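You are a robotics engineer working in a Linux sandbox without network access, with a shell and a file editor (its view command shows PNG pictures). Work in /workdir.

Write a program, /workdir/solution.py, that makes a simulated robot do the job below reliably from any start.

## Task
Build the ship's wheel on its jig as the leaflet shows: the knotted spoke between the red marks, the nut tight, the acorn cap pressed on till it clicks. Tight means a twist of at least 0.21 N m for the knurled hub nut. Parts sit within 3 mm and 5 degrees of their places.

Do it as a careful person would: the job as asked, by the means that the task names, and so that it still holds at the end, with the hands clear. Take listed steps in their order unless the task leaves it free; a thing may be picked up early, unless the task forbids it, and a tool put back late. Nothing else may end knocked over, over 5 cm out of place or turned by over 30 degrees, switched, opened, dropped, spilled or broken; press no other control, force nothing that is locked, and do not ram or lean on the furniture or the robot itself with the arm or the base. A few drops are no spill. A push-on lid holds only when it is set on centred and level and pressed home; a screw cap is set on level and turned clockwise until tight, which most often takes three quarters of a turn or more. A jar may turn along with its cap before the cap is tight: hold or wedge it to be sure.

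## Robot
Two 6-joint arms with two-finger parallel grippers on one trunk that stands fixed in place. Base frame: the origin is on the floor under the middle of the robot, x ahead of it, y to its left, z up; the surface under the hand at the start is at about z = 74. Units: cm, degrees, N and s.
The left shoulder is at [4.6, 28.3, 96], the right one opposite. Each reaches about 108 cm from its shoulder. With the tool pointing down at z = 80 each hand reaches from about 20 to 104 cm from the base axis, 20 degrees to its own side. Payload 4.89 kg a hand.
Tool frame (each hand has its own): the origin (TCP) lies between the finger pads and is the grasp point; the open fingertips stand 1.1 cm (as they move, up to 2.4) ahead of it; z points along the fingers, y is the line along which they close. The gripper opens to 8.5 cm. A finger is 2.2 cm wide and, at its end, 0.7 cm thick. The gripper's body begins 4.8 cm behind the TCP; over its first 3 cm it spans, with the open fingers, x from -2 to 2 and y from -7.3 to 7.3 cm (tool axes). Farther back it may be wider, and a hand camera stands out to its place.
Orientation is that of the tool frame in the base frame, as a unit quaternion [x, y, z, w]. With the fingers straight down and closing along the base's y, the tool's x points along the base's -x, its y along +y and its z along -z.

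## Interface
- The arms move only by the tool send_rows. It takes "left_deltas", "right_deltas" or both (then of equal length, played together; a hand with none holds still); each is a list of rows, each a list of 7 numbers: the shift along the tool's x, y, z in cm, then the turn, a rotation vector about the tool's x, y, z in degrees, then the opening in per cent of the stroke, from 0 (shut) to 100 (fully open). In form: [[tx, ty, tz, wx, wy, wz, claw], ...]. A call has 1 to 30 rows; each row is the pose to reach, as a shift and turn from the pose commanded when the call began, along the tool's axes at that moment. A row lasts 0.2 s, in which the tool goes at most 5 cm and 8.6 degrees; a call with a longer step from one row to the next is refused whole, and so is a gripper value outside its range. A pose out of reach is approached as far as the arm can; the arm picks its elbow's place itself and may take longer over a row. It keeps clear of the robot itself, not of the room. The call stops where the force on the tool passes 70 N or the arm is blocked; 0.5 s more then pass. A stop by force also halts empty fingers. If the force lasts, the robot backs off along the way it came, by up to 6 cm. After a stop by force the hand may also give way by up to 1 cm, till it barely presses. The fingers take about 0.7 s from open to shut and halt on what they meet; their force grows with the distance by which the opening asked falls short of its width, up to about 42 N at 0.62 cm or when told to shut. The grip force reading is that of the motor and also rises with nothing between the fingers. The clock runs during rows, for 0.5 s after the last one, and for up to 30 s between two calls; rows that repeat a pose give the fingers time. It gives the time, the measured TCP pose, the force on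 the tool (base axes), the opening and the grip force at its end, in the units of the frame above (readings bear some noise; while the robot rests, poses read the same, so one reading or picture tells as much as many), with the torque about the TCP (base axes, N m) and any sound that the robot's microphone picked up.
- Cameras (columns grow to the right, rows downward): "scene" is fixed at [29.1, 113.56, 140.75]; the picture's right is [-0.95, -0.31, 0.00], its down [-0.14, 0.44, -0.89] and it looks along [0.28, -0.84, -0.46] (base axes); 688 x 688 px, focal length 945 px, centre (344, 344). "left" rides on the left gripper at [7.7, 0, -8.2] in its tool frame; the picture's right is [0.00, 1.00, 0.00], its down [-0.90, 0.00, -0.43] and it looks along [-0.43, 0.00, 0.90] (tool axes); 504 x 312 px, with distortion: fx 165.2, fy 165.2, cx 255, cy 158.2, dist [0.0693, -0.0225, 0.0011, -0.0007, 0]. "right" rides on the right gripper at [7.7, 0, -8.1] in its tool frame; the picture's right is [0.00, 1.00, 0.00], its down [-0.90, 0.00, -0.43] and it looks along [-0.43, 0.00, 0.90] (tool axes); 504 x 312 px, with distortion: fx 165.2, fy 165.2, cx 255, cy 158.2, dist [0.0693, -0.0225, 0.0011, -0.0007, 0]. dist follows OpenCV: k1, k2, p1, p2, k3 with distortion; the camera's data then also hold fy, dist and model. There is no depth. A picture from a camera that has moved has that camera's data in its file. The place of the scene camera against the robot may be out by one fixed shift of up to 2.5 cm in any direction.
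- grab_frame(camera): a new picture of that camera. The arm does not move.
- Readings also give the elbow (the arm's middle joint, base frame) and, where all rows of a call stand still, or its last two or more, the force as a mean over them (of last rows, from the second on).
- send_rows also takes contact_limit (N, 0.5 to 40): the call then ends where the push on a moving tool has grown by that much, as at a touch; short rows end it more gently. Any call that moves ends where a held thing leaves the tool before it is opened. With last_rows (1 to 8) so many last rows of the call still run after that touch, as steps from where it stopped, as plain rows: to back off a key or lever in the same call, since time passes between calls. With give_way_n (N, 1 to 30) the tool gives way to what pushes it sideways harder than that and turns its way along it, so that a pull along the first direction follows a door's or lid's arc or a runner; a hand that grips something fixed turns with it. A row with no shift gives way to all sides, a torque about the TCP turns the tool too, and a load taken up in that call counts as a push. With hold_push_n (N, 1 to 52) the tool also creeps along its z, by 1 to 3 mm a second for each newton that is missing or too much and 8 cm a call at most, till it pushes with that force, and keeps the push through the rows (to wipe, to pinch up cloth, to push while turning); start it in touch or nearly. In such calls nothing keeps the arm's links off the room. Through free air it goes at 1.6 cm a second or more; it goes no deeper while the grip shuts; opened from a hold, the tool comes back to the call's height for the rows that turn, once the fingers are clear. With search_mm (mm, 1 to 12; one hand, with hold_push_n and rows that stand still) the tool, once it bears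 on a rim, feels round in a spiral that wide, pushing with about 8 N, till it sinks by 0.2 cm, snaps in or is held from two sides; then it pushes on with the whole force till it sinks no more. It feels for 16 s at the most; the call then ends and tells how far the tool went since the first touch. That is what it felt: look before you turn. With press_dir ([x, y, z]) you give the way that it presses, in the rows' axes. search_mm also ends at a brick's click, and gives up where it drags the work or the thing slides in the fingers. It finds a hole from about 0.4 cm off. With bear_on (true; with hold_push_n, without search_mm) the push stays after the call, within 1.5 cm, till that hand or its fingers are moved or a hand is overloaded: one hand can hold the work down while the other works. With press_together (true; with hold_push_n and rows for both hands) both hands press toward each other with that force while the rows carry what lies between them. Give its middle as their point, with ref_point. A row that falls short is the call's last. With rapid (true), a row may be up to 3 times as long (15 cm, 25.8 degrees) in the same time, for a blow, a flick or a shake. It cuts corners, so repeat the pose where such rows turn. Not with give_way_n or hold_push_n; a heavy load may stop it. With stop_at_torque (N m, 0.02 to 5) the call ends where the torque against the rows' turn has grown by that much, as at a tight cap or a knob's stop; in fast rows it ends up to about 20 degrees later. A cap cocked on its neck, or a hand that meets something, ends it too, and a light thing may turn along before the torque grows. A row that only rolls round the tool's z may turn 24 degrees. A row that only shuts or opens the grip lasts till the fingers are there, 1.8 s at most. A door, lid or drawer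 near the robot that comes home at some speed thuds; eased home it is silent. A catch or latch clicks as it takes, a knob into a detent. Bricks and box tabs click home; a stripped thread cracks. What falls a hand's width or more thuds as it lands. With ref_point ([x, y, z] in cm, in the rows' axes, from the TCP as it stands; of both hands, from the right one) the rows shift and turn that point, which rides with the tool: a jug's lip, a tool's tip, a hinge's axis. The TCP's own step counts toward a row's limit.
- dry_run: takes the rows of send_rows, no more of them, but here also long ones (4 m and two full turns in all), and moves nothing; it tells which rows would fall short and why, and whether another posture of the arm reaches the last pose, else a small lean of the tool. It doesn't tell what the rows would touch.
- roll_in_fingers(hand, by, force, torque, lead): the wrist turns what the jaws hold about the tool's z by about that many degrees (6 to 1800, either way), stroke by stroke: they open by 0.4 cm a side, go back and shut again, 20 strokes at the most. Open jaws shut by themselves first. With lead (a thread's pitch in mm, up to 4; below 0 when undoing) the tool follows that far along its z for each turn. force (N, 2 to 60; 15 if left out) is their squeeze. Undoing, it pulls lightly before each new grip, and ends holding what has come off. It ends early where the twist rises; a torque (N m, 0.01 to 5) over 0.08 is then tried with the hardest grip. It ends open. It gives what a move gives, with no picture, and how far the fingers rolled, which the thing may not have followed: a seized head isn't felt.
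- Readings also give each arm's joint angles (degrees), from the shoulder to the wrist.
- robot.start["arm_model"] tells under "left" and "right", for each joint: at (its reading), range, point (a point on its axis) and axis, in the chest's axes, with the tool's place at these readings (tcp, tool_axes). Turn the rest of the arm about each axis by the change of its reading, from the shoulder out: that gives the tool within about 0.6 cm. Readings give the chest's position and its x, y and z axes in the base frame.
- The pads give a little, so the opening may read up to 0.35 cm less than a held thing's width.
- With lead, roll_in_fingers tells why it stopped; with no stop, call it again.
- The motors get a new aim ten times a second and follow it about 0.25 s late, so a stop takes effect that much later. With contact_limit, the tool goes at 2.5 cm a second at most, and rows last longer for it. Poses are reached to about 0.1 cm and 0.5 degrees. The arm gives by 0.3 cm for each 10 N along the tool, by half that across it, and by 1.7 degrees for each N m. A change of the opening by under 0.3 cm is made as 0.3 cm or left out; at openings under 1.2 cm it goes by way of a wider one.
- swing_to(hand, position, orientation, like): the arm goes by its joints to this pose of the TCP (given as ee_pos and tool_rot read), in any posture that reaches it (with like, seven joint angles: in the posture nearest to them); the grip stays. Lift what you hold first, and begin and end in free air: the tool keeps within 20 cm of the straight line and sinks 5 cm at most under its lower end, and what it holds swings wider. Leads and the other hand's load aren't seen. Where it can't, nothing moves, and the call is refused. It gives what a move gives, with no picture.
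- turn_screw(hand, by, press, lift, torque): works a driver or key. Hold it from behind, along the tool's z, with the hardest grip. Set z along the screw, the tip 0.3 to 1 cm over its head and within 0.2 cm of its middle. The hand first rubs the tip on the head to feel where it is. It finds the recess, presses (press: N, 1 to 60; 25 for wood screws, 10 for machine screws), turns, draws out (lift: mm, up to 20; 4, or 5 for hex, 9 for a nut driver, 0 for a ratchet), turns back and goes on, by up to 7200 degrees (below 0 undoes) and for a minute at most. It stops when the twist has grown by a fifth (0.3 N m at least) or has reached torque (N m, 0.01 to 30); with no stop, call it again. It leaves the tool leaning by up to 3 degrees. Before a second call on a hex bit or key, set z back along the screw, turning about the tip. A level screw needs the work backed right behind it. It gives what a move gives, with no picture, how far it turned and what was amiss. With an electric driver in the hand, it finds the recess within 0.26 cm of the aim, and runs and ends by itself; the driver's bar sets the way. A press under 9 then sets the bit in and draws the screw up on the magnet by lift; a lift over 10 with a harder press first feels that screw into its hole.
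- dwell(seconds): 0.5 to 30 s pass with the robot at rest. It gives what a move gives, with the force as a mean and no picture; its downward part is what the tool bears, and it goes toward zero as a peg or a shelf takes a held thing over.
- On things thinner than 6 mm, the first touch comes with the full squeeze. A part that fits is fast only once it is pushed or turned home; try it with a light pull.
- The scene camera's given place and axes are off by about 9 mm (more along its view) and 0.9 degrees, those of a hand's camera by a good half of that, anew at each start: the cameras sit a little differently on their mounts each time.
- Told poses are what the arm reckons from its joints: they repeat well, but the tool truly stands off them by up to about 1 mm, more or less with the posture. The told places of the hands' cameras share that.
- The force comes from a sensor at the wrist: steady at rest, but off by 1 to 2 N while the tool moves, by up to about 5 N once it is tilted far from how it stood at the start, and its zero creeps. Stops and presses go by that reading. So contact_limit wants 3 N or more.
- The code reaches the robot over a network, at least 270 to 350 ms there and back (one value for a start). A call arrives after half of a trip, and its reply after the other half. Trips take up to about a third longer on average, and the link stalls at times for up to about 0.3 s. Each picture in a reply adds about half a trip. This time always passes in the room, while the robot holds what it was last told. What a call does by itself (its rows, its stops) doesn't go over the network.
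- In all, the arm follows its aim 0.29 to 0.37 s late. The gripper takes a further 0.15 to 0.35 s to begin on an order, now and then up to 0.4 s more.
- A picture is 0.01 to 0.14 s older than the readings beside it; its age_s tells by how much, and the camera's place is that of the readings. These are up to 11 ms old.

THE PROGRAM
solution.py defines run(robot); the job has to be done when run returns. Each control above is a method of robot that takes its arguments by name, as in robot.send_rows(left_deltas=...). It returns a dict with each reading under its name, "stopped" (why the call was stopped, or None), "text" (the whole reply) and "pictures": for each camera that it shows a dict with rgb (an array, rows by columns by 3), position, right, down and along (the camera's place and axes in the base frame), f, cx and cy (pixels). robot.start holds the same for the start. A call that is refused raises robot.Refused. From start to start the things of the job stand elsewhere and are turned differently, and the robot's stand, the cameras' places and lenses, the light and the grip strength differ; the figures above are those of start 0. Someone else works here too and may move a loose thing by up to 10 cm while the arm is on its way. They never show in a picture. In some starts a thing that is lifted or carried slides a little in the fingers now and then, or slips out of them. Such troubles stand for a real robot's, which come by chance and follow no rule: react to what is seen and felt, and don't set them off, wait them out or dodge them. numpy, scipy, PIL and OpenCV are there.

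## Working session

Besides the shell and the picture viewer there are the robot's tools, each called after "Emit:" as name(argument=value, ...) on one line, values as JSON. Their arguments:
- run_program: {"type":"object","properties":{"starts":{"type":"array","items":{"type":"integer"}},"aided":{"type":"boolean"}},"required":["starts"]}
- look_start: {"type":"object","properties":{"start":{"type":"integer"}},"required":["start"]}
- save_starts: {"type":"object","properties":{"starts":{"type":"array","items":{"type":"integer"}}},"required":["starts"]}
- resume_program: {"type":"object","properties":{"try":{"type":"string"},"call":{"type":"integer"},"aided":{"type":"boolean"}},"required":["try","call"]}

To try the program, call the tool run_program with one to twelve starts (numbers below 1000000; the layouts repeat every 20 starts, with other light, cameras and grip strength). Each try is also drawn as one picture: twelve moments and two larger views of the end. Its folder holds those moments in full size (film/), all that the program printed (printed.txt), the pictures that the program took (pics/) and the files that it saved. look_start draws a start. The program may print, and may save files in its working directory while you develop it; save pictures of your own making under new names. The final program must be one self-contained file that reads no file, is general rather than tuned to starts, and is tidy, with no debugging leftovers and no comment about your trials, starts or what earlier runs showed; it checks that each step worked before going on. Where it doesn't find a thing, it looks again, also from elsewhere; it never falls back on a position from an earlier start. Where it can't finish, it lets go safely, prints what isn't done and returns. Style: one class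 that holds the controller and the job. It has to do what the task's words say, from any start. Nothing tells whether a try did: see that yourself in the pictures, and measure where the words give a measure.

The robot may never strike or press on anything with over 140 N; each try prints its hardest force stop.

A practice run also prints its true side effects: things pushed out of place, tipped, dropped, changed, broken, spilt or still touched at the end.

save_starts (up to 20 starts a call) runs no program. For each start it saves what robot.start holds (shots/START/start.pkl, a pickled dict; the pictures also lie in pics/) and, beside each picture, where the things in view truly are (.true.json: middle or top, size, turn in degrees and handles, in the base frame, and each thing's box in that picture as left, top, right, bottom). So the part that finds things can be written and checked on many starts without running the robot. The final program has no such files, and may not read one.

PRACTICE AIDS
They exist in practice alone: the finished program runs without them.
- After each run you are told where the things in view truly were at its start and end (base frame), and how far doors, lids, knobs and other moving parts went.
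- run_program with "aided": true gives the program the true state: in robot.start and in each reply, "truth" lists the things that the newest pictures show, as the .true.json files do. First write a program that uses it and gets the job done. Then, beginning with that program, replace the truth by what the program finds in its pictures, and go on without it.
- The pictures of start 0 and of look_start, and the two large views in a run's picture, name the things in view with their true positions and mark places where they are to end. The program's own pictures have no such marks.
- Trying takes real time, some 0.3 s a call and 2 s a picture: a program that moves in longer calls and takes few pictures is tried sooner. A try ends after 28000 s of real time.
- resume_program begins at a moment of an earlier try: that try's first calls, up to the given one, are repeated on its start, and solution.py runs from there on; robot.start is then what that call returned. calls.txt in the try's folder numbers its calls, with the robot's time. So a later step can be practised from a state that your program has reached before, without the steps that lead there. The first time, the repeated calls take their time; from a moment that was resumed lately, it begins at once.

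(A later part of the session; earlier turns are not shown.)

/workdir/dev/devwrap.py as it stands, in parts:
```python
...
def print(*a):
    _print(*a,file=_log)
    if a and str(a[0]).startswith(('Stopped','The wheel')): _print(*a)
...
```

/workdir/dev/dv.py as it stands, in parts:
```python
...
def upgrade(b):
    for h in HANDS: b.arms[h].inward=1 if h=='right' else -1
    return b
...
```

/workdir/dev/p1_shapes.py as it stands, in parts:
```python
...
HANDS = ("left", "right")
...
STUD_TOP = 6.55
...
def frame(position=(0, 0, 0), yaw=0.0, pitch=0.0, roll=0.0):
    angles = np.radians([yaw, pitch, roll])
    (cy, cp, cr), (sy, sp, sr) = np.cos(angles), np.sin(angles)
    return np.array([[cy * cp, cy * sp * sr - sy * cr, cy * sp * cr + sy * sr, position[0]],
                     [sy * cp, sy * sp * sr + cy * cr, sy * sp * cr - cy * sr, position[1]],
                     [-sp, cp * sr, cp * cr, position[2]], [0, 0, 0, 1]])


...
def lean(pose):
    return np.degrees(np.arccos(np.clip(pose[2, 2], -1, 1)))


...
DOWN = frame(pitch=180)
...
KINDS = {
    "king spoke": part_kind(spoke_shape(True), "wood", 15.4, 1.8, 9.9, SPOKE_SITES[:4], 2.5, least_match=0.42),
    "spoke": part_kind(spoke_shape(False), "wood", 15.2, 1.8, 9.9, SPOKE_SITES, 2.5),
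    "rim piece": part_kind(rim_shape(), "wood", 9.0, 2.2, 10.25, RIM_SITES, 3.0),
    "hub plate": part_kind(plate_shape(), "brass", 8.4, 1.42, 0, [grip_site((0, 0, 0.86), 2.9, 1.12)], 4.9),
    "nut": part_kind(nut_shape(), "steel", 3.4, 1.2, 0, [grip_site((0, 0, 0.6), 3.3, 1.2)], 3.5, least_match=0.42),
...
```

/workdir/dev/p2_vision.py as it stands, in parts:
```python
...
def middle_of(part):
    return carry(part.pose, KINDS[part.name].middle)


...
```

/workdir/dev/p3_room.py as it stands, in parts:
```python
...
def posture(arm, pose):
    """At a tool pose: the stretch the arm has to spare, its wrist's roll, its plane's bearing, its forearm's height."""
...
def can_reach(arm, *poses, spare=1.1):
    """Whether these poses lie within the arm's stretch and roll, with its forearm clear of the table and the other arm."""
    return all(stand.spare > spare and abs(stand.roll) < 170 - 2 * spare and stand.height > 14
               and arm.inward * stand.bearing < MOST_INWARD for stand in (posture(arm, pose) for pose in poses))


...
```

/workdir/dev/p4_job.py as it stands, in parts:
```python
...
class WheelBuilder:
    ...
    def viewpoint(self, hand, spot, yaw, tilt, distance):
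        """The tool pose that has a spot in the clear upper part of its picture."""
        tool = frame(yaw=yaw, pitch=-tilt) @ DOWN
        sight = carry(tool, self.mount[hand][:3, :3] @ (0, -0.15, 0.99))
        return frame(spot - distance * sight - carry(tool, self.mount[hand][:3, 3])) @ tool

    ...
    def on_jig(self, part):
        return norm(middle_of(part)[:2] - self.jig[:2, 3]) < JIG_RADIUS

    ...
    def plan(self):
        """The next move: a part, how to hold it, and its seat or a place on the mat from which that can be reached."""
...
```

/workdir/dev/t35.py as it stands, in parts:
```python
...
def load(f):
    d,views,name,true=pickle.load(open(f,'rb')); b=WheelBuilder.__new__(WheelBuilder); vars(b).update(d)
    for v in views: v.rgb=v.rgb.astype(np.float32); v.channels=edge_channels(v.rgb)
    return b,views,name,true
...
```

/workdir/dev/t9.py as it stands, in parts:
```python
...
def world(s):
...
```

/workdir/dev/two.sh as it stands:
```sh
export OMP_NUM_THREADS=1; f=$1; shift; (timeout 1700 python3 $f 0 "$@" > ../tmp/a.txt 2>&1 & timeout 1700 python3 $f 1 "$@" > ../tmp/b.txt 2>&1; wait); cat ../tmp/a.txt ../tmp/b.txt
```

```bash
cd /workdir/dev && sed -n 1300,1676p /workdir/solution.py
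```

```text
                    if room > 0.08 and cost < best.cost:
                        best = SimpleNamespace(hand=hand, hold=hold, cost=cost)
            if best.cost < NO_WAY:
                tool = part.pose @ best.hold.before
                best.cost += abs(tilt) / 10 + norm(arm.base - tool[:3, 3]) / 50 + abs(posture(arm, tool).roll) / 300
                best.cost += 6 * sum(norm(tool[:2, 3] - spot) < 1.2 for spot in self.mishaps)
                best.cost += (site is not KINDS[part.name].sites[0]) + site.is_round
                ways.append(best)
        return ways

    def put_downs(self, name, target, others, sites, tilts=TILTS):
        """The ways to hold a part on a target pose, each with its cost."""
        kind, ways = KINDS[name], []
        others = others[norm(others - carry(target, kind.middle), axis=1) < 18]
        beside = others[norm(others[:, :2] - target[:2, 3], axis=1) > 1] if kind.is_round else others
        for site, hand, turn, tilt in product(sites, HANDS, grip_turns(name), tilts):
            hold = grip(name, site, 0, turn, tilt)
            tool = target @ hold.after
            if can_reach(self.arms[hand], tool, raised(tool, kind.hover)):
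                if not len(beside) or hand_room(tool, hold.opening, beside) > -0.15:
                    cost = abs(posture(self.arms[hand], tool).roll) / 300 + 1.5 * (turn == 180 and "spoke" in name)
                    ways.append(SimpleNamespace(hand=hand, hold=hold, cost=cost))
        return ways

    @staticmethod
    def best_pair(name, pick_ups, put_downs, to_seat=True):
        """The cheapest grip that serves both to take a part and to put it down. A seat calls for a full, square one."""
        pick_ups = [up for up in pick_ups if not to_seat or abs(up.hold.roll) <= 5 and up.hold.back < 0.3]
        pairs = [SimpleNamespace(cost=up.cost + down.cost, hand=up.hand, hold=up.hold, spin=down.hold.turn - up.hold.turn)
                 for up, down in product(pick_ups, put_downs)
                 if up.hand == down.hand and up.hold.tilt == down.hold.tilt and up.hold.site is down.hold.site
                 and (KINDS[name].is_round or up.hold.turn == down.hold.turn)]
        return min(pairs, key=lambda pair: pair.cost, default=SimpleNamespace(cost=NO_WAY))

    def free_places(self, name, others, most):
        """Poses in which a part could lie on the mat, clear of everything else; so many of them at most."""
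        kind, top, places = KINDS[name], height_map(others, self.floor(), 1.4), []
        spots = carry(self.jig, list(product(span(18, 1.5), span(39, 1.5), [0])))
        spots = spots[norm(spots - self.jig[:3, 3], axis=1) > JIG_RADIUS, :2]
        for yaw in [0] if kind.is_round else range(0, 360, 30):
            points = carry(lying_pose(name, (0, 0), yaw, 0), kind.points[::3])[:, :2] + spots[:, None]
            free = (top(points).max(1) < self.floor() + 0.3) & (beyond(self.mat_outline(), points).max(1) < 0.5)
            places += [lying_pose(name, spot, yaw, self.floor()) for spot in spots[free]]
        return [places[i] for i in np.random.default_rng(0).permutation(len(places))[:most]]

    def relay(self, part, put_downs):
        """The best move to a place on the mat from which the part can be taken to one of its seats."""
        others, sites = self.obstacles(but=part), KINDS[part.name].sites
        pick_ups = self.pick_ups(part, others, sites)
        best = SimpleNamespace(cost=NO_WAY)
        for place in self.free_places(part.name, others, 60) if pick_ups else []:
            first = self.best_pair(part.name, pick_ups, self.put_downs(part.name, place, others, sites), False)
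            first.cost += 2 + norm(carry(place, KINDS[part.name].middle) - middle_of(part)) / 40
            if first.cost < best.cost:
                there = SimpleNamespace(name=part.name, pose=place)
                first.cost += self.best_pair(part.name, self.pick_ups(there, others, sites[:1]), put_downs).cost
                if first.cost < best.cost:
                    best, best.target, best.entry = first, place @ frame(yaw=first.spin), None
        return best

    def righting(self, part):
        """The best move that takes a part lying on a wrong face and stands it on its edge, tipped toward upright."""
        kind, others, face = KINDS[part.name], self.obstacles(but=part), upper_face(part)
        pick_ups = sorted(self.pick_ups(part, others, kind.sites), key=lambda way: way.cost)
        places, mat = self.free_places(part.name, others, 150), self.mat_outline()
        best = SimpleNamespace(cost=NO_WAY)
        for way, roll in product(pick_ups[:8], {1: [TIP], 2: [TIP, -TIP], 3: [-TIP]}[face]):
            arm, hold = self.arms[way.hand], way.hold
            for place, spin in product(places, range(0, 360, 90) if kind.is_round else [0]):
                centre = place @ frame(yaw=spin) @ hold.site.pose
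                target = centre @ frame((0, 0.5 * np.sign(roll), 0), roll=roll - 90 * face) @ inv(hold.site.pose)
                lowest = carry(target, np.vstack([kind.points, carry(hold.after, hand_points(hold.width + 0.5))]))[:, 2].min()
                target = raised(target, self.floor() - lowest)
                tool = target @ hold.after
                wrist, camera = carry(tool, [(0, 0, -arm.hand), self.mount[way.hand][:3, 3]])
                if max(wrist[0], camera[0]) < self.jig[0, 3] + JIG_RADIUS and can_reach(arm, tool, raised(tool, 5), spare=3):
                    cost = way.cost + abs(hold.tilt) / 5 + norm(centre[:3, 3] - middle_of(part)) / 30
                    cost += abs(posture(arm, tool).roll - posture(arm, part.pose @ hold.before).roll) / 100
                    if cost < best.cost:
                        end = drawn_over(tool)[-1]
                        room = min(hand_room(tool, hold.opening, others), hand_room(end, hold.opening, others),
                                   2 - beyond(mat, carry(end, hand_points(hold.opening)[:6])[:, :2]).max())
                        cost += 3 * max(1.5 - room, 0) ** 2 + NO_WAY * (room < 0)
                    if cost < best.cost:
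                        best = SimpleNamespace(cost=cost, hand=way.hand, hold=hold, target=target, entry=None)
        return best

    def plan(self):
        """The next move: a part, how to hold it, and its seat or a place on the mat from which that can be reached."""
        step, name, _ = self.open_seats[0]
        parts = [part for part in self.loose if part.name == name]
        seats = [entry for entry in self.open_seats if entry[1] == name]
        if not parts:
            raise Stuck(f"no {name} is to be seen")
        site, tilts = KINDS[name].sites[:1], TILTS[:1] if name in ("nut", "cap") else TILTS
        ups = [self.pick_ups(part, self.obstacles(but=part), site) for part in parts]
        downs = [self.put_downs(name, self.jig @ seat, self.obstacles(), site, tilts) for _, _, seat in seats]
        moves = [[self.best_pair(name, up, down) for down in downs] for up in ups]
        costs = np.array([[min(move.cost, 12) + 5 * (not up) - 30 * (entry[0] == step) - 60 * self.astray(part)
                           for move, entry in zip(row, seats)] for part, row, up in zip(parts, moves, ups)])
        matched = [(i, j) for i, j in zip(*linear_sum_assignment(costs)) if seats[j][0] == step or self.astray(parts[i])]
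        spare = product(range(len(parts)), [j for j, entry in enumerate(seats) if entry[0] == step])
        for i, j in sorted(matched, key=lambda pair: costs[pair]) + sorted(set(spare) - set(matched)):
            move = moves[i][j] if seats[j][0] == step else SimpleNamespace(cost=NO_WAY)
            if move.cost < NO_WAY:
                move.entry, move.target = seats[j], self.jig @ seats[j][2] @ frame(yaw=move.spin)
            if upper_face(parts[i]):
                move = self.righting(parts[i])
            elif move.cost > 9:
                move = min(move, self.relay(parts[i], downs[j]), key=lambda move: move.cost)
            if move.cost < NO_WAY:
                move.part = parts[i]
                return move
        raise Stuck(f"no {name} can be brought to its seat")

    # ------------------------------------------------------------ handling parts

    def pick(self, hand, part, hold):
        """Takes a part and lifts it free. False if it isn't where it was last seen, or doesn't come along."""
        kind = KINDS[part.name]
        self.opening[hand] = hold.opening
        arrived = self.travel(hand, part.pose @ hold.before @ frame((0, 0, -3.5)))
        self.loose, self.last_seen = without(self.loose, part), middle_of(part)
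        blockers = [moved_solids(self.assembly().solids, self.jig)] + solids_of(self.loose)
        found = fit_lying(self.look(hand), part.name, part.pose, blockers=blockers)
        if not arrived or found.match < kind.least_match - 0.08:
            return False
        goal = found.pose @ hold.before
        self.move(hand, goal @ frame((0, 0, -kind.height - 0.3)))
        self.move(hand, goal, step=0.4, contact_limit=8)
        if self.tool(hand)[2, 3] < goal[2, 3] + 0.7:
            self.set_fingers(hand, 0)
        if self.opening[hand] or abs(self.width(hand) - hold.width + 0.05) > 0.45:
            self.mishaps.append(goal[:2, 3])
            self.release(hand)
            return False
        self.held = SimpleNamespace(name=part.name, hand=hand, hold=hold, pose=inv(self.tool(hand)) @ goal @ inv(hold.after))
        aside = self.way_out(new_part(part.name, found))
        here = self.aim[hand]
        way = [raised(here, 0.9), frame(aside) @ raised(here, 0.9)] if aside.any() else []
        way.append(pulled_in(self.arms[hand], frame(aside) @ raised(here, 3)))
        if self.move(hand, *way, step=0.5, contact_limit=14) and self.held:
            self.mishaps.append(goal[:2, 3])
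            self.release(hand)
        return self.held is not None

    def way_out(self, part):
        """The least level shift that takes a part out from under the handles of the wheel."""
        over = [points_of(other) for other in self.built]
        beside = [points_of(other) for other in self.loose]
        own = points_of(part)[:, :2]
        if not over or self.on_jig(part):
            return np.zeros(3)
        over, beside = (cKDTree(np.vstack(points)[:, :2]) for points in (over, over + beside))
        shifts = [np.zeros(3)] + [polar(r, a) for r in (0.7, 1.4, 2.1, 2.8) for a in range(0, 360, 30)]
        outward = middle_of(part) - self.jig[:3, 3]
        shifts = [shift for shift in shifts if shift @ outward >= 0]
        return max(shifts, key=lambda shift: min(over.query(own + shift[:2])[0].min(), 0.8)
                   + min(beside.query(own + shift[:2])[0].min(), 0.5) - 0.05 * norm(shift))

    def sight_held(self, view):
        """Measures how the part sits in the fingers, in which it may have slid or swung. False if that stays unsure."""
        found = fit_held(view, self.held.name, view.tool @ self.held.pose, self.held.hold.site)
        shift = norm(carry(inv(view.tool) @ found.pose, KINDS[self.held.name].middle) - middle_of(self.held))
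        if found.match > 0.4:
            self.held.pose = inv(view.tool) @ found.pose
        # A nut or a cap is too small to show which way it slid.
        return found.match > 0.4 and (shift < 0.35 or self.held.name not in ("nut", "cap"))

    def line_up(self, hand, target):
        """Brings the held part right over its target and returns the tool's pose for seating it, or None."""
        kind = KINDS[self.held.name]
        in_jig = inv(self.jig) @ target
        self.travel(hand, pulled_in(self.arms[hand], raised(target @ inv(self.held.pose), kind.hover + SLIDE)))
        for _ in range(4):
            if not self.held:
                return None
            view = self.look(hand)
            if not self.sight_held(view):
                return None
            jig = self.sight_jig(view, [moved_solids(kind.shape.solids, view.tool @ self.held.pose)])
            goal = jig.pose @ in_jig @ inv(self.held.pose)
            if jig.match < 0.35 or not can_reach(self.arms[hand], goal, spare=0.3):
                return None
            error = to_twist(inv(view.tool) @ raised(goal, kind.hover))
            self.move(hand, raised(goal, kind.hover))
            if norm(error[:3]) < 0.3 and norm(error[3:]) < 1.5:
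                break
        return goal if self.held else None

    def lower(self, hand, goal):
        """Lowers the held part, feeling for its way if it catches, and tells whether it got down to the goal."""
        self.move(hand, raised(goal, -0.5), step=0.16, contact_limit=9)
        if self.held and self.tool(hand)[2, 3] > goal[2, 3] + 0.3:
            down = [float(x) for x in -self.aim[hand][2, :3]]
            self.send(hand, [self.aim[hand]] * 5, hold_push_n=10, search_mm=2.5, press_dir=down)
        return self.tool(hand)[2, 3] < goal[2, 3] + 0.3

    def release(self, hand):
        self.held = None
        self.set_fingers(hand, self.opening[hand] or self.width(hand) + 1.0)
        self.move(hand, pulled_in(self.arms[hand], self.aim[hand] @ frame((0, 0, -3.5))), step=1.0)

    def lay_down(self, hand, place):
        """Lays the held part on the mat."""
        name = self.held.name
        self.travel(hand, raised(place @ inv(self.held.pose), 2.5))
        if self.held:
            self.sight_held(self.look(hand))
            self.move(hand, raised(place @ inv(self.held.pose), -0.6), step=0.25, contact_limit=6)
            self.release(hand)
            found = fit_lying(self.look(hand), name, place, blockers=solids_of(self.loose))
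            if found.match > 0.68:
                self.loose.append(new_part(name, found))

    def tip_over(self, hand, target):
        """Stands the held part on its edge, loosens the grip, and draws the part over with the upper finger."""
        goal = target @ self.held.hold.after
        self.travel(hand, raised(goal, 2.5))
        if self.held:
            if self.move(hand, goal, step=0.25, contact_limit=5):
                self.move(hand, raised(self.aim[hand], 0.3))
            self.held = None
            self.set_fingers(hand, self.width(hand) + 0.45)
            self.move(hand, *drawn_over(self.aim[hand]), step=0.25, contact_limit=6)
            self.release(hand)

    def set_aside(self):
        """Lays the held part on the nearest free place, or else down where it is."""
        hand, name = self.held.hand, self.held.name
        here, others = self.tool(hand) @ self.held.pose, self.obstacles()
        places = self.free_places(name, others, 400)
        if KINDS[name].is_round:
            places = [place @ frame(yaw=heading(here)) for place in places]
        places.sort(key=lambda place: norm(carry(place, KINDS[name].middle) - self.last_seen)
                    + abs(wrap(heading(place) - heading(here))) / 15)
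        for place in places:
            tool = place @ inv(self.held.pose)
            if can_reach(self.arms[hand], tool, raised(tool, 3)) and hand_room(tool, self.width(hand) + 1, others) > 0.3:
                return self.lay_down(hand, place)
        self.move(hand, raised(self.aim[hand], self.floor() - here[2, 3]), step=0.25, contact_limit=6)
        return self.release(hand)

    def draw_out(self, hand, height):
        """Lifts the held part straight up. If it is wedged, it is let go rather than dragging the jig along."""
        self.move(hand, raised(self.aim[hand], 0.4), step=0.2)
        if self.move(hand, raised(self.aim[hand], height), step=0.4, contact_limit=10) and self.held:
            self.release(hand)

    def seat(self, hand, target):
        """Lowers the held part into its seat, makes it fast, lets go, and checks that it sits there."""
        name = self.held.name
        for _ in range(3):
            goal = self.line_up(hand, target)
            if goal is None:
                return False
            self.sounds = ""
            if self.lower(hand, raised(goal, {"nut": THREAD, "cap": 0.2}.get(name, 0))) or not self.held:
                break
            self.draw_out(hand, KINDS[name].hover)
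            if not self.held:
                break
        else:
            return False
        if name == "nut" and self.held:
            self.tighten(hand, goal @ self.held.pose @ self.held.hold.after)
        self.release(hand)
        if name == "cap":
            return self.press_home(hand, target)
        return (self.sits(self.look(hand), name, target)
                or self.sits(self.look_at(carry(target, KINDS[name].middle), 18), name, target, last=True))

    def tighten(self, hand, goal):
        """Runs the nut down its thread till it bears on the plate with the twist asked for."""
        start, self.held = raised(goal, THREAD), None
        if norm(self.aim[hand][:3, 3] - start[:3, 3]) > 0.25:
            self.set_fingers(hand, self.width(hand) + 0.8)
            self.move(hand, start)
        for _ in range(4):
            self.note(self.robot.roll_in_fingers(hand=hand, by=900, lead=PITCH_MM, torque=NUT_TORQUE))
            self.aim[hand], self.opening[hand] = self.tool(hand), self.width(hand)
            if "torque" in (self.reading["stopped"] or "") and self.tool(hand)[2, 3] < goal[2, 3] + 0.45:
                return
        raise Stuck("the nut doesn't come tight")

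    def press_home(self, hand, target):
        """Presses on the cap's dome with shut fingertips, harder each time, and tells whether it clicked on."""
        top = frame(carry(target, (0, 0, KINDS["cap"].height + FINGER_TIP)), heading(self.aim[hand])) @ DOWN
        self.set_fingers(hand, 0)
        self.move(hand, raised(top, 1.2))
        touched = self.move(hand, raised(top, -0.5), step=0.16, contact_limit=5)
        for force in (20, 35, 50):
            if touched and "snap" not in self.sounds:
                self.send(hand, [self.aim[hand]] * 12, hold_push_n=force)
        self.move(hand, raised(self.aim[hand], 4), step=1.0)
        self.aim[hand] = self.tool(hand)
        if touched and "snap" not in self.sounds:
            raise Stuck("the cap doesn't click on")
        if touched:
            self.built.append(SimpleNamespace(name="cap", pose=target))
        return bool(touched)

    def sits(self, view, name, target, last=False):
        """Whether a part is seen in its seat, neither shifted nor standing proud; if so it counts as built."""
        kind = KINDS[name]
        jig = self.sight_jig(view, [moved_solids(kind.shape.solids, target)]).pose
        expected = jig @ inv(self.jig) @ target
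        pivot, blockers = expected @ frame(kind.middle), [moved_solids(self.assembly().solids, jig)]
        spin = 1e-3 if kind.is_round else 2
        level = fit([view], kind.shape, expected, pivot, (0.3, 0.3, 0.02, 0.2, 0.2, spin), blockers)
        free = fit([view], kind.shape, expected, pivot, (0.3, 0.3, 0.3, 2, 2, spin), blockers)
        shifts = [carry(found.pose, kind.points) - carry(expected, kind.points) for found in (level, free)]
        proud = shifts[1][:, 2].max() > 0.3 and free.match > level.match + 0.1
        if level.match < 0.35 or norm(shifts[0], axis=1).max() > 0.28 or proud:
            if last and free.match > 0.45:
                self.loose.append(new_part(name, free))
            return False
        level.pose = self.jig @ inv(jig) @ level.pose
        self.built.append(new_part(name, level))
        return True

    # ------------------------------------------------------------ the job

    def prepare(self):
        self.locate_jig()
        for hand in sorted(HANDS, key=lambda hand: hand in self.parked):
            self.opening[hand] = STROKE
            if not self.calibrate(hand):
                self.locate_jig()
                if not self.calibrate(hand):
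                    raise Stuck(f"the {hand} camera doesn't show the jig clearly")
        for x, y in sorted(LOOKOUTS, key=lambda spot: spot[1] * (1 if "left" in self.parked else -1)):
            self.take_stock(self.look_at(carry(self.jig, (x, y, 0)), 25), set(KINDS))

    def next_move(self):
        """Brings one part to its seat or nearer to it. True if it is seated."""
        self.survey(self.open_seats[0][1])
        move = self.plan()
        taken = self.pick(move.hand, move.part, move.hold)
        if taken and move.hold.face:
            self.tip_over(move.hand, move.target)
        elif taken and move.entry is None:
            self.lay_down(move.hand, move.target)
        elif taken and self.seat(move.hand, move.target):
            self.open_seats, self.last_seen = without(self.open_seats, move.entry), None
            return True
        elif self.held:
            self.set_aside()
        self.rise(move.hand, 14)
        if taken and (move.entry or self.on_jig(move.part)):
            self.check_jig()
        return False

    def check_jig(self):
        """Looks whether the jig still stands where it stood."""
        found = self.sight_jig(self.look_at(self.jig[:3, 3], 30))
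        if found.match < 0.4:
            self.locate_jig()

    def build(self):
        try:
            self.prepare()
            while self.open_seats:
                if not any(self.next_move() for _ in range(PATIENCE)):
                    raise Stuck("too many moves in a row went wrong")
            print("The wheel is built: the nut is tight and the cap has clicked on.")
        except (Stuck, self.robot.Refused) as trouble:
            print(f"Stopped: {trouble}. Not done: {', '.join(name for _, name, _ in self.open_seats)}.")
        with suppress(self.robot.Refused):
            if self.held:
                self.set_aside()
            for hand in HANDS:
                self.park(hand)


def run(robot):
    WheelBuilder(robot).build()
```

```bash
cd /workdir/dev && cat t9.py && cat dv.py && cat t23.py && cat t32.py && cat t35.py
```

```text
from dv import *
import json
JJ={0:(70.5,5),2:(70.5,5),6:(70.5,5),1:(70.5,-10),15:(70.5,-10),3:(70.5,0),4:(70.5,-5),19:(70.5,-5),5:(65.5,0),7:(75.5,-5),8:(75.5,-5),9:(80.5,10),10:(80.5,0),11:(75.5,0),12:(75.5,0),13:(85.5,10),14:(85.5,-10),16:(65.5,-5),17:(85.5,-5),18:(80.5,5)}
NM={'knotted king spoke':'king spoke','turned wheel spoke':'spoke','curved rim piece':'rim piece','brass hub plate':'hub plate'}
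def world(s):
    st=pickle.load(open(f'/workdir/shots/{s}/start.pkl','rb'))
    b=WheelBuilder(SimpleNamespace(start=st)); b.jig=frame((*JJ[s],76.6))
    seen=[]
    for cam in ('scene','left','right'):
        for t in json.load(open(f'/workdir/shots/{s}/pics/000_{cam}.true.json'))['things']:
            if t['name'] in NM and t['centre'] not in seen:
                seen.append(t['centre']); n=NM[t['name']]
                b.loose.append(SimpleNamespace(name=n,pose=lying_pose(n,t['centre'],t['yaw'],75.2),match=1,count=100))
    for n,p in (('hub plate',(-12.1,15.7)),('nut',(-13,-16)),('cap',(12.5,16.5))):
        if not any(q.name==n for q in b.loose): b.loose.append(SimpleNamespace(name=n,pose=lying_pose(n,np.add(JJ[s],p),0,75.2),match=1,count=100))
    b.mat=np.vstack([points_of(p)[::4,:2] for p in b.loose])
    return b
if __name__=='__main__':
  for s in map(int,sys.argv[1:]):
    b=world(s); out=[]; t0=time.time(); n0=len(b.loose)
    try:
        while b.open_seats and len(out)<40:
            m=b.plan(); b.loose=without(b.loose,m.part)
            P=SimpleNamespace(name=m.part.name,pose=m.target,match=1,count=100)
            if m.entry is None: b.loose.append(P)
            else: b.built.append(P); b.open_seats=without(b.open_seats,m.entry)
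            out.append(f"{m.part.name[0]}{m.hand[0].upper()}"+(f"t{m.hold.tilt}" if m.hold.tilt else '')+(f"r{m.hold.roll}" if m.hold.roll else '')+('>RELAY' if m.entry is None else '')+(f"({m.cost:.0f})" if m.cost>4.5 else ''))
    except Stuck as e: out.append(str(e))
    print(s,n0,' '.join(out),f'{time.time()-t0:.0f}s',flush=True)
import pickle,time,sys,os,glob
for _f in sorted(glob.glob('/workdir/dev/p[0-9]_*.py')):
    exec(compile(open(_f).read(),_f,'exec'))
def overlay(view,items,sc=3):
    im=cv2.resize(np.clip(view.rgb*1.2,0,255).astype(np.uint8),None,fx=sc,fy=sc,interpolation=cv2.INTER_CUBIC)
    for body,pose,col,*bl in items:
        e=visible_edges(view,body,pose,bl[0] if bl else ())
        for a in project(view,carry(pose,e[:,:3])): cv2.circle(im,tuple(((a+.5)*sc-.5).round().astype(int).tolist()),1,col,-1)
    return im[:,:,::-1]
def tool(last,h):
    T=np.eye(4); T[:3,:3]=Rotation.from_quat(last[h+'_tool_rot']).as_matrix(); T[:3,3]=last[h+'_ee_pos']; return T
def grid(ims,out='/workdir/tmp/m.png',cols=2):
    H=max(i.shape[0] for i in ims); W=max(i.shape[1] for i in ims)
    ims=[np.pad(i,((0,H-i.shape[0]),(0,W-i.shape[1]),(0,0))) for i in ims]
    while len(ims)%cols: ims.append(0*ims[0])
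    cv2.imwrite(out,np.vstack([np.hstack(ims[i:i+cols]) for i in range(0,len(ims),cols)]))
np.set_printoptions(precision=2, suppress=True, linewidth=200)
def rundir(r): return glob.glob(f'/workdir/runs/{r:03d}_*')[0] if isinstance(r,int) else r
def calls(r):
    f=open(rundir(r)+'/calls.pkl','rb'); out=[]
    try:
        while True: out.append(pickle.load(f))
    except (EOFError,pickle.UnpicklingError): pass
    return out
def state(r,n):
    b=WheelBuilder.__new__(WheelBuilder); vars(b).update(pickle.load(open(rundir(r)+f'/state_{n}.pkl','rb'))); vars(b).setdefault('mishaps', []); return b
def view_at(C,b,i):
    h=C[i][1]['camera']; j=i
    while h+'_grip_width' not in C[j][2]: j-=1
    return make_view(C[i][2]['pictures'][h],b.correction[h],b.mount[h],C[j][2][h+'_grip_width'])
def rundir(r):
    if isinstance(r,int): return sorted(glob.glob(f'/workdir/runs/{r:03d}_*'))[0]
    return r if r.startswith('/') else glob.glob(f'/workdir/runs/{r}')[0]
def calls(r,upto=None):
    f=open(rundir(r)+'/calls.pkl','rb'); out=[]
    try:
        while upto is None or len(out)<=upto: out.append(pickle.load(f))
    except (EOFError,pickle.UnpicklingError): pass
    return out
def crop(v,label='',box=(60,280,110,400),sc=2,items=()):
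    im=overlay(v,items,sc).copy()[box[0]*sc:box[1]*sc,box[2]*sc:box[3]*sc].copy()
    cv2.putText(im,str(label),(5,20),0,0.7,(0,255,0),2); return im
def dataset(what,pattern='*'):
    for f in sorted(glob.glob(f'/workdir/data/{pattern}.pkl')):
        for rec in pickle.load(open(f,'rb')):
            if rec['what']==what:
                v=rec['view']; v.rgb=rgb=v.rgb.astype(np.float32)
                v.channels=edge_channels(rgb)
                yield SimpleNamespace(**rec)
def upgrade(b):
    for h in HANDS: b.arms[h].inward=1 if h=='right' else -1
    return b
_state=state
def state(r,n): return upgrade(_state(r,n))
from t9 import *
def solid2d(p):
    if KINDS[p.name].is_round: return points_of(p)[:,:2]
    f=footprint('rim piece' if p.name=='rim piece' else 'spoke')+KINDS[p.name].middle[:2]
    f=np.vstack([np.linspace(a,b,12) for a,b in zip(f,np.roll(f,-1,0))])
    return carry(p.pose,np.c_[f,0*f[:,0]])[:,:2]
rng=np.random.default_rng(int(sys.argv[1]))
for k in range(int(sys.argv[2])):
    s=int(rng.integers(20)); b=world(s); name=['spoke','spoke','rim piece','king spoke','nut','cap','hub plate'][k%7]
    # build up to the step of that kind
    while b.open_seats[0][1]!=name:
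        e=b.open_seats.pop(0); p=next(q for q in b.loose if q.name==e[1]); b.loose=without(b.loose,p); p.pose=b.jig@e[2]; b.built.append(p)
    cand=[q for q in b.loose if q.name==name]; p=cand[rng.integers(len(cand))]
    oth=cKDTree(np.vstack([solid2d(q) for q in b.loose+b.built if q is not p]+[carry(b.jig,arc(13.5,0,300)[:,:3])[:,:2]]))
    for _ in range(5000):
        q=SimpleNamespace(name=name,pose=lying_pose(name,middle_of(p)+polar(rng.uniform(1,10),rng.uniform(0,360)),heading(p.pose)+rng.normal(0,25),75.2),match=1,count=100)
        P=solid2d(q); d=oth.query(P)[0].min(); R=P-b.jig[:2,3]
        if .2<d<.8 and np.abs(R[:,0]).max()<17 and np.abs(R[:,1]).max()<40 and norm(R,axis=1).min()>13.5: break
    else: continue
    b.loose=without(b.loose,p)+[q]; out=[]; t0=time.time()
    try:
        while b.open_seats and b.open_seats[0][1]==name and len(out)<20:
            m=b.plan(); b.loose=without(b.loose,m.part)
            P=SimpleNamespace(name=m.part.name,pose=m.target,match=1,count=100)
            if m.entry is None: b.loose.append(P)
            else: b.built.append(P); b.open_seats=without(b.open_seats,m.entry)
            out.append(('.' if m.entry else 'R%d'%[x is m.hold.site for x in KINDS[name].sites].index(True))+(f"({m.cost:.0f})" if m.cost>7 else ''))
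    except Stuck as e: out.append('STUCK')
    print(s,name,'%.2f'%d,''.join(out),f'{time.time()-t0:.0f}s',flush=True)
from drops import *
F={**pickle.load(open('/workdir/tmp/found0.pkl','rb')),**pickle.load(open('/workdir/tmp/found1.pkl','rb'))}
for d in sorted(glob.glob('/workdir/runs/017_*'))[int(sys.argv[1])::2]:
    S=samples(os.path.basename(d)); line=[]
    st=calls(d,0)[0][2]
    for s in S:
        if s.id not in F: continue
        b=WheelBuilder(SimpleNamespace(start=st)); b.jig=s.jig; b.built=list(s.built); P=F[s.id]
        b.loose=[p for p in s.loose if not hasattr(p,'fake')]+[P]
        if not hasattr(b,'mat') or not len(b.mat): b.mat=np.array([(-15.5,38),(15.5,38),(15,-38),(-13.5,-38)])+b.jig[:2,3]
        t0=time.time()
        seats=[(k,nm,se) for k,(nm,ss) in enumerate(STEPS) for se in ss if nm==s.name and all(norm(carry(b.jig@se,KINDS[nm].middle)-middle_of(q))>1 for q in b.built)]
        site=KINDS[s.name].sites[:1]; tilts=TILTS[:1] if s.name in ('nut','cap') else TILTS
        if upper_face(P): m=b.righting(P); how='T'
        else:
            downs=sum((b.put_downs(s.name,b.jig@e[2],b.obstacles(but=P),site,tilts) for e in seats),[])
            m=b.best_pair(s.name,b.pick_ups(P,b.obstacles(but=P),site),downs); how='D'
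            if m.cost>9: m=min(m,b.relay(P,downs),key=lambda m:m.cost); how='R'
        line.append(f"{s.id}{s.name[0]} l{lean(P.pose):.0f}{'J' if b.on_jig(P) else ''} {how}{m.cost:.0f}"+(' ***' if m.cost>=NO_WAY else ''))
    print(' | '.join(line),flush=True)
import dv
from dv import *
def load(f):
    d,views,name,true=pickle.load(open(f,'rb')); b=WheelBuilder.__new__(WheelBuilder); vars(b).update(d)
    for v in views: v.rgb=v.rgb.astype(np.float32); v.channels=edge_channels(v.rgb)
    return b,views,name,true
if __name__=='__main__':
    out={}; line=[]; t0=time.time()
    for f in sorted(glob.glob('/workdir/strays/'+(sys.argv[2] if len(sys.argv)>2 else '*')))[int(sys.argv[1])::2]:
        b,views,name,true=load(f); k=os.path.basename(f)[:-4]; t1=time.time()
        spot=np.r_[b.last_seen[:2],b.jig[2,3]]
        hub=KINDS[name].is_round and find_on_hub(views,b.jig,name,b.built+b.loose)
        P=hub or find_stray(views,b.jig,name,b.built+b.loose,spot,b.mat_outline())
        if not P: line.append(f'\n{k} {name} none {true and true["centre"]}|'); continue
        e=norm(middle_of(P)-true['centre']) if true else -1; out[k]=P
        good=true and e<.45 and abs(lean(P.pose)-true.get('tilt',0))<8 and P.match>.6
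        line.append(f'{P.match:.2f}' if good else f'\n{k} {name[:5]} {"hub" if hub else ""} m{P.match:.2f} err{e:.1f} lean{lean(P.pose):.0f}/{true and true.get("tilt")} {middle_of(P)} {time.time()-t1:.0f}s |')
    print(*line,f'{time.time()-t0:.0f}s'); pickle.dump(out,open(f'/workdir/tmp/stray{sys.argv[1]}.pkl','wb'))
```

```bash
cd /workdir/dev && export OMP_NUM_THREADS=1; (time timeout 550 python3 t9.py 0 1 2 3 4 5 6 7 8 9 > ../tmp/a.txt 2>&1) 2>&1 | grep real & (timeout 550 python3 t9.py 10 11 12 13 14 15 16 17 18 19 > ../tmp/b.txt 2>&1); wait; cat ../tmp/a.txt ../tmp/b.txt | cut -c1-260
```

```text
real	1m59.619s
0 19 kR sL sL sL sL sL sL sL rR rR rR rR rR rR rR rR hL nR cL 12s
1 19 kR sL sL sL sR sL sL sL rR rR rR rR rR rR rR rR hL nR cL 11s
2 19 kR sL sL sL sL sL sL sL rR rR rR rR rR rR rR rR hL nR cL 12s
3 19 kR sL sL sL sL sL sL sL rR rR rR rR rR rR rR rR hL nR cL 12s
4 19 kR sL sL sL sL sL sL sL rR rR rR rR rR rR rR rR hL nR cL 11s
5 19 kRt-8 sL sL sL sL sL sL sL rR rR rR rR rR rR rR rR hL nR cL 11s
6 19 kR sL sL sL sL sL sL sL rR rR rR rR rR rR rR rR hL nR cL 12s
7 19 kR sL sL sL sL sL sL sLt8 rR rR rR rR rR rR rR rR hL nR cL 12s
8 19 kR sL sL sL sL sL sLt8 sL rR rR rR rR rR rR rR rR hL nR cL 13s
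9 19 kL sL sL sL sL sL sL sL rL rRt8 rR rR rR rR rLt8 rRt22(5) hL nL cL 13s
10 19 kRt8 sL sL sL sL sL sL sLt15 rR rR rR rLt-30(7) rR rR rRt8 rRt15 hL nR cL 13s
11 19 kR sL sL sL sL sL sL sL rR rR rR rL rR rR rR rR hL nR cL 13s
12 19 kR sL sL sL sL sL sL sL rR rR rLt8 rR(5) rR rR rR rR hL nR cL 13s
13 19 kLt15 sL sL sL sL sL sL sLr-10>RELAY(13) sLt15 rR rRt8 rRt22 rRt-30>RELAY(16) rLt-30(7) rR rR rLt8 rRt38r-5(9) hL nL cLr5 32s
14 19 kRt15 sR sL sL sRt8 sLt-15 sRt-22(6) sLt-15r-10>RELAY(15) sRt15 rR rR rR rRr5>RELAY(14) rLt38(6) rR rR rRt15 rRt15r-5(6) hR nR cLt22>RELAY(9) cR 79s
15 19 kR sL sL sL sR sL sL sL rR rR rR rR rR rR rR rR hL nR cL 11s
16 19 kR sL sL sL sL sL sL sL rR rR rR rR rR rR rR rR hL nR cL 12s
17 19 kRt15 sL sL sL sL sRt8 sRt15r-5(6) sLt-8r-10>RELAY(15) sRt15 rR rR rRr-5(5) rLt-38(8) rR rR rRt22 rRt15r-5(6) hR nR cLt15>RELAY(8) cR 70s
18 19 kLt8 sL sL sL sL sL sL sLt8 rR rR rR rLt-22(5) rL rR rR rRt15 hL nR cL 12s
19 19 kR sL sL sL sL sL sL sL rR rR rR rR rR rR rR rR hL nR cL 12s
```

```bash
cd /workdir/dev && cat > t38.py <<'E'
from t9 import *
for lim in (38,44):
  MOST_INWARD=lim; import t9, dv; dv.MOST_INWARD=lim
  for s in (0,1,3,5,7,9,10,13,14,16,17,18):
    b=world(s); out=[]
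    for hand in HANDS:
        arm, centre = b.arms[hand], b.jig[:3, 3]
        bearing = posture(arm, frame(centre) @ DOWN).bearing
        views = [(yaw,tilt, b.viewpoint(hand, centre, bearing + yaw, tilt, 23)) for yaw, tilt in product(range(-120, 121, 30), (-30, -15, 0, 15, 30))]
        views = [(yaw,t, pose) for yaw,t, pose in views if can_reach(arm, pose) and pose[2, 3] > centre[2] + STUD_TOP + 3]
        out.append(f'{hand} {len(views)} yaw {min(v[0] for v in views)}..{max(v[0] for v in views)} tilt {min(v[1] for v in views)}..{max(v[1] for v in views)}')
    print(lim,s,out)
E
python3 t38.py
```

```text
38 0 ['left 42 yaw -120..120 tilt -30..30', 'right 34 yaw -120..120 tilt -30..30']
38 1 ['left 30 yaw -120..120 tilt -30..30', 'right 43 yaw -120..120 tilt -30..30']
38 3 ['left 40 yaw -120..120 tilt -30..30', 'right 40 yaw -120..120 tilt -30..30']
38 5 ['left 38 yaw -120..120 tilt -30..30', 'right 38 yaw -120..120 tilt -30..30']
38 7 ['left 32 yaw -120..120 tilt -30..30', 'right 38 yaw -120..120 tilt -30..30']
38 9 ['left 36 yaw -120..120 tilt -30..30', 'right 15 yaw -120..120 tilt -30..30']
38 10 ['left 30 yaw -120..120 tilt -30..30', 'right 30 yaw -120..120 tilt -30..30']
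38 13 ['left 29 yaw -120..120 tilt -30..30', 'right 11 yaw -120..120 tilt -30..30']
38 14 ['left 12 yaw -120..120 tilt -30..30', 'right 29 yaw -120..120 tilt -30..30']
38 16 ['left 36 yaw -120..120 tilt -30..30', 'right 43 yaw -120..120 tilt -30..30']
38 17 ['left 14 yaw -120..120 tilt -30..30', 'right 28 yaw -120..120 tilt -30..30']
38 18 ['left 34 yaw -120..120 tilt -30..30', 'right 27 yaw -120..120 tilt -30..30']
44 0 ['left 42 yaw -120..120 tilt -30..30', 'right 38 yaw -120..120 tilt -30..30']
44 1 ['left 34 yaw -120..120 tilt -30..30', 'right 43 yaw -120..120 tilt -30..30']
44 3 ['left 40 yaw -120..120 tilt -30..30', 'right 40 yaw -120..120 tilt -30..30']
44 5 ['left 42 yaw -120..120 tilt -30..30', 'right 42 yaw -120..120 tilt -30..30']
44 7 ['left 33 yaw -120..120 tilt -30..30', 'right 38 yaw -120..120 tilt -30..30']
44 9 ['left 36 yaw -120..120 tilt -30..30', 'right 16 yaw -120..120 tilt -30..30']
44 10 ['left 30 yaw -120..120 tilt -30..30', 'right 30 yaw -120..120 tilt -30..30']
44 13 ['left 29 yaw -120..120 tilt -30..30', 'right 11 yaw -120..120 tilt -30..30']
44 14 ['left 12 yaw -120..120 tilt -30..30', 'right 29 yaw -120..120 tilt -30..30']
44 16 ['left 41 yaw -120..120 tilt -30..30', 'right 43 yaw -120..120 tilt -30..30']
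44 17 ['left 14 yaw -120..120 tilt -30..30', 'right 28 yaw -120..120 tilt -30..30']
44 18 ['left 34 yaw -120..120 tilt -30..30', 'right 27 yaw -120..120 tilt -30..30']
```

```bash
cd /workdir/dev && export OMP_NUM_THREADS=1; (timeout 560 python3 t23.py 1 28 > ../tmp/a.txt 2>&1) & (timeout 560 python3 t23.py 2 28 > ../tmp/b.txt 2>&1); wait; cat ../tmp/a.txt ../tmp/b.txt | tr '\n' '|'
```

```text
9 spoke 0.34 .....R2(16).. 20s|5 spoke 0.52 .....R3(14).. 17s|9 rim piece 0.45 ..R4(11)...... 15s|10 king spoke 0.66 . 0s|9 nut 0.71 . 1s|19 cap 0.51 R0(15). 60s|0 hub plate 0.62 . 1s|18 spoke 0.44 ....... 4s|3 spoke 0.22 ....... 4s|3 rim piece 0.42 ..R4(11)...... 21s|0 king spoke 0.22 R0(15). 6s|19 nut 0.75 . 1s|11 cap 0.52 . 2s|5 hub plate 0.25 . 1s|15 spoke 0.26 .....R4(19).. 17s|3 spoke 0.55 .....R3.. 17s|9 rim piece 0.50 ........ 7s|19 king spoke 0.24 . 0s|12 nut 0.23 . 1s|2 cap 0.22 R0(15). 61s|3 hub plate 0.34 . 1s|5 spoke 0.35 ....... 5s|9 spoke 0.39 .....R3.. 18s|18 rim piece 0.31 ...R3(27)..... 15s|13 king spoke 0.54 .(8) 0s|6 nut 0.72 . 1s|3 cap 0.53 . 3s|8 hub plate 0.23 . 0s|16 spoke 0.71 ....... 3s|15 spoke 0.24 ....... 5s|16 rim piece 0.47 ........ 6s|10 king spoke 0.60 .(9) 0s|1 nut 0.74 R0(9). 35s|6 cap 0.69 . 3s|14 hub plate 0.50 . 0s|1 spoke 0.26 .....R3(7).. 16s|11 spoke 0.65 .....R4(18).. 19s|8 rim piece 0.75 ..R3(14)...... 16s|1 king spoke 0.22 . 0s|8 nut 0.43 R0(11). 39s|3 cap 0.79 . 3s|14 hub plate 0.48 . 0s|6 spoke 0.49 ....... 5s|8 spoke 0.50 .....R3.. 20s|7 rim piece 0.50 ...R3..... 16s|13 king spoke 0.48 .(9) 0s|11 nut 0.39 . 1s|4 cap 0.64 . 3s|8 hub plate 0.73 . 0s|11 spoke 0.69 .....R3(11).. 20s|0 spoke 0.22 .....R4(8).. 19s|14 rim piece 0.68 ...R3(14)..... 17s|2 king spoke 0.56 . 0s|14 nut 0.45 . 1s|1 cap 0.59 . 3s|3 hub plate 0.40 . 1s|
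```

```bash
cd /workdir/dev && cat > t39.py <<'E'
from t35 import *
F={**pickle.load(open('/workdir/tmp/stray0.pkl','rb')),**pickle.load(open('/workdir/tmp/stray1.pkl','rb'))}
for f in sorted(glob.glob('/workdir/strays/'+(sys.argv[2] if len(sys.argv)>2 else '*')))[int(sys.argv[1])::2]:
    k=os.path.basename(f)[:-4]
    if k not in F: continue
    b,views,name,true=load(f); upgrade(b); vars(b).setdefault('mishaps',[]); P=F[k]; b.loose.append(P); t0=time.time()
    try:
        m=b.plan(); h=m.hold
        how='T' if h.face else 'S' if m.entry else 'R'
        r=f"{'' if m.part is P else 'OTHER '}{how}{m.cost:.0f} {m.hand[0]} s{[x is h.site for x in KINDS[name].sites].index(True)} t{h.tilt} r{h.roll:.0f} b{h.back}"
    except Stuck as e: r='*** STUCK'
    print(f"{k} {name[:5]} lean{lean(P.pose):.0f}{'J' if b.on_jig(P) else ''} z{middle_of(P)[2]:.1f}: {r} {time.time()-t0:.0f}s",flush=True)
E
bash two.sh t39.py | sort
```

```text
4001_167 spoke lean1J z78.2: S2 r s0 t0 r0 b0 0s
4001_256 rim p lean178 z76.2: T3 r s0 t0 r0 b0 3s
4001_428 rim p lean89 z76.7: T2 r s0 t0 r0 b0 2s
4001_522 nut lean24J z80.6: S7 r s0 t0 r0 b0.2 1s
4001_90 spoke lean7 z78.0: S2 r s0 t0 r0 b0 1s
4003_172 spoke lean166J z78.1: T4 r s0 t0 r0 b0 2s
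4003_72 spoke lean90 z76.6: T5 r s0 t0 r0 b0 2s
4004_70 spoke lean176 z76.1: T5 r s1 t0 r0 b0 3s
4005_105 spoke lean0 z76.1: OTHER S2 l s0 t0 r0 b0 1s
4005_144 spoke lean89 z76.1: T2 l s0 t0 r0 b0 2s
4005_318 rim p lean4J z80.1: OTHER S2 r s0 t0 r0 b0 13s
4006_126 spoke lean0 z76.1: OTHER S2 l s0 t0 r0 b0 1s
4006_225 spoke lean0 z76.1: S2 l s0 t0 r0 b0 0s
4006_245 spoke lean0 z76.1: S2 l s0 t0 r0 b0 0s
4006_331 rim p lean89 z76.6: T4 r s3 t0 r0 b0 3s
4006_405 rim p lean17J z80.0: S2 l s0 t0 r0 b0 0s
4006_54 king  lean0 z76.1: S2 r s0 t0 r0 b0 0s
4008_112 spoke lean11J z78.0: S3 l s0 t8 r0 b0 1s
4008_330 rim p lean90 z76.6: T6 r s3 t0 r0 b0 3s
4008_390 rim p lean35 z77.5: S5 r s0 t-22 r0 b0.2 0s
4008_466 cap lean0J z83.1: S2 r s0 t0 r0 b0 0s
4008_71 spoke lean4 z77.6: S2 r s0 t0 r0 b0 1s
4009_223 spoke lean0 z76.1: S2 l s0 t0 r0 b0 0s
4009_298 rim p lean39 z77.9: S6 r s0 t-8 r0 b0 2s
4009_355 rim p lean93 z77.5: T3 r s0 t0 r0 b0 2s
4009_82 spoke lean3J z79.9: R9 l s0 t-8 r0 b0.45 13s
4012_167 spoke lean94J z78.6: T2 l s0 t0 r0 b0 2s
4012_300 rim p lean31J z78.9: OTHER S3 r s0 t8 r0 b0 17s
4012_53 king  lean90J z77.5: T4 r s0 t0 r0 b0 1s
4014_108 spoke lean91J z77.5: T2 l s0 t0 r0 b0 2s
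4014_182 spoke lean1J z78.2: S2 r s0 t0 r0 b0 1s
4014_311 rim p lean19J z78.7: R9 r s1 t0 r0 b0 15s
4014_398 rim p lean92 z76.6: T3 r s3 t0 r0 b0 3s
4014_521 nut lean0 z75.8: S2 r s0 t0 r0 b0 1s
4015_72 spoke lean135 z76.4: T13 r s3 t0 r-30 b0 3s
4017_217 spoke lean91 z76.0: T2 l s0 t0 r0 b0 2s
4017_375 rim p lean0 z76.4: OTHER S2 r s0 t0 r0 b0 1s
4017_427 rim p lean0 z76.4: R12 r s3 t30 r0 b0 10s
4017_492 nut lean1J z80.1: S9 r s0 t0 r5 b0.2 1s
4017_54 king  lean90J z77.5: T3 r s0 t0 r0 b0 1s
4019_146 spoke lean177 z76.0: T3 l s1 t0 r0 b0 2s
4019_255 spoke lean93 z76.2: T1 l s0 t0 r0 b0 1s
4019_272 spoke lean93 z76.2: T1 l s0 t0 r0 b0 1s
4019_315 spoke lean0 z76.1: OTHER S1 l s0 t0 r0 b0 1s
4019_421 rim p lean12 z78.2: R8 r s0 t0 r0 b0.2 9s
4019_531 rim p lean161 z77.5: T2 r s0 t0 r0 b0 2s
4019_54 king  lean6J z78.2: S2 r s0 t0 r0 b0 0s
4019_733 nut lean0J z81.8: *** STUCK 34s
4019_91 spoke lean23 z77.1: S2 l s0 t0 r0 b0 1s
```

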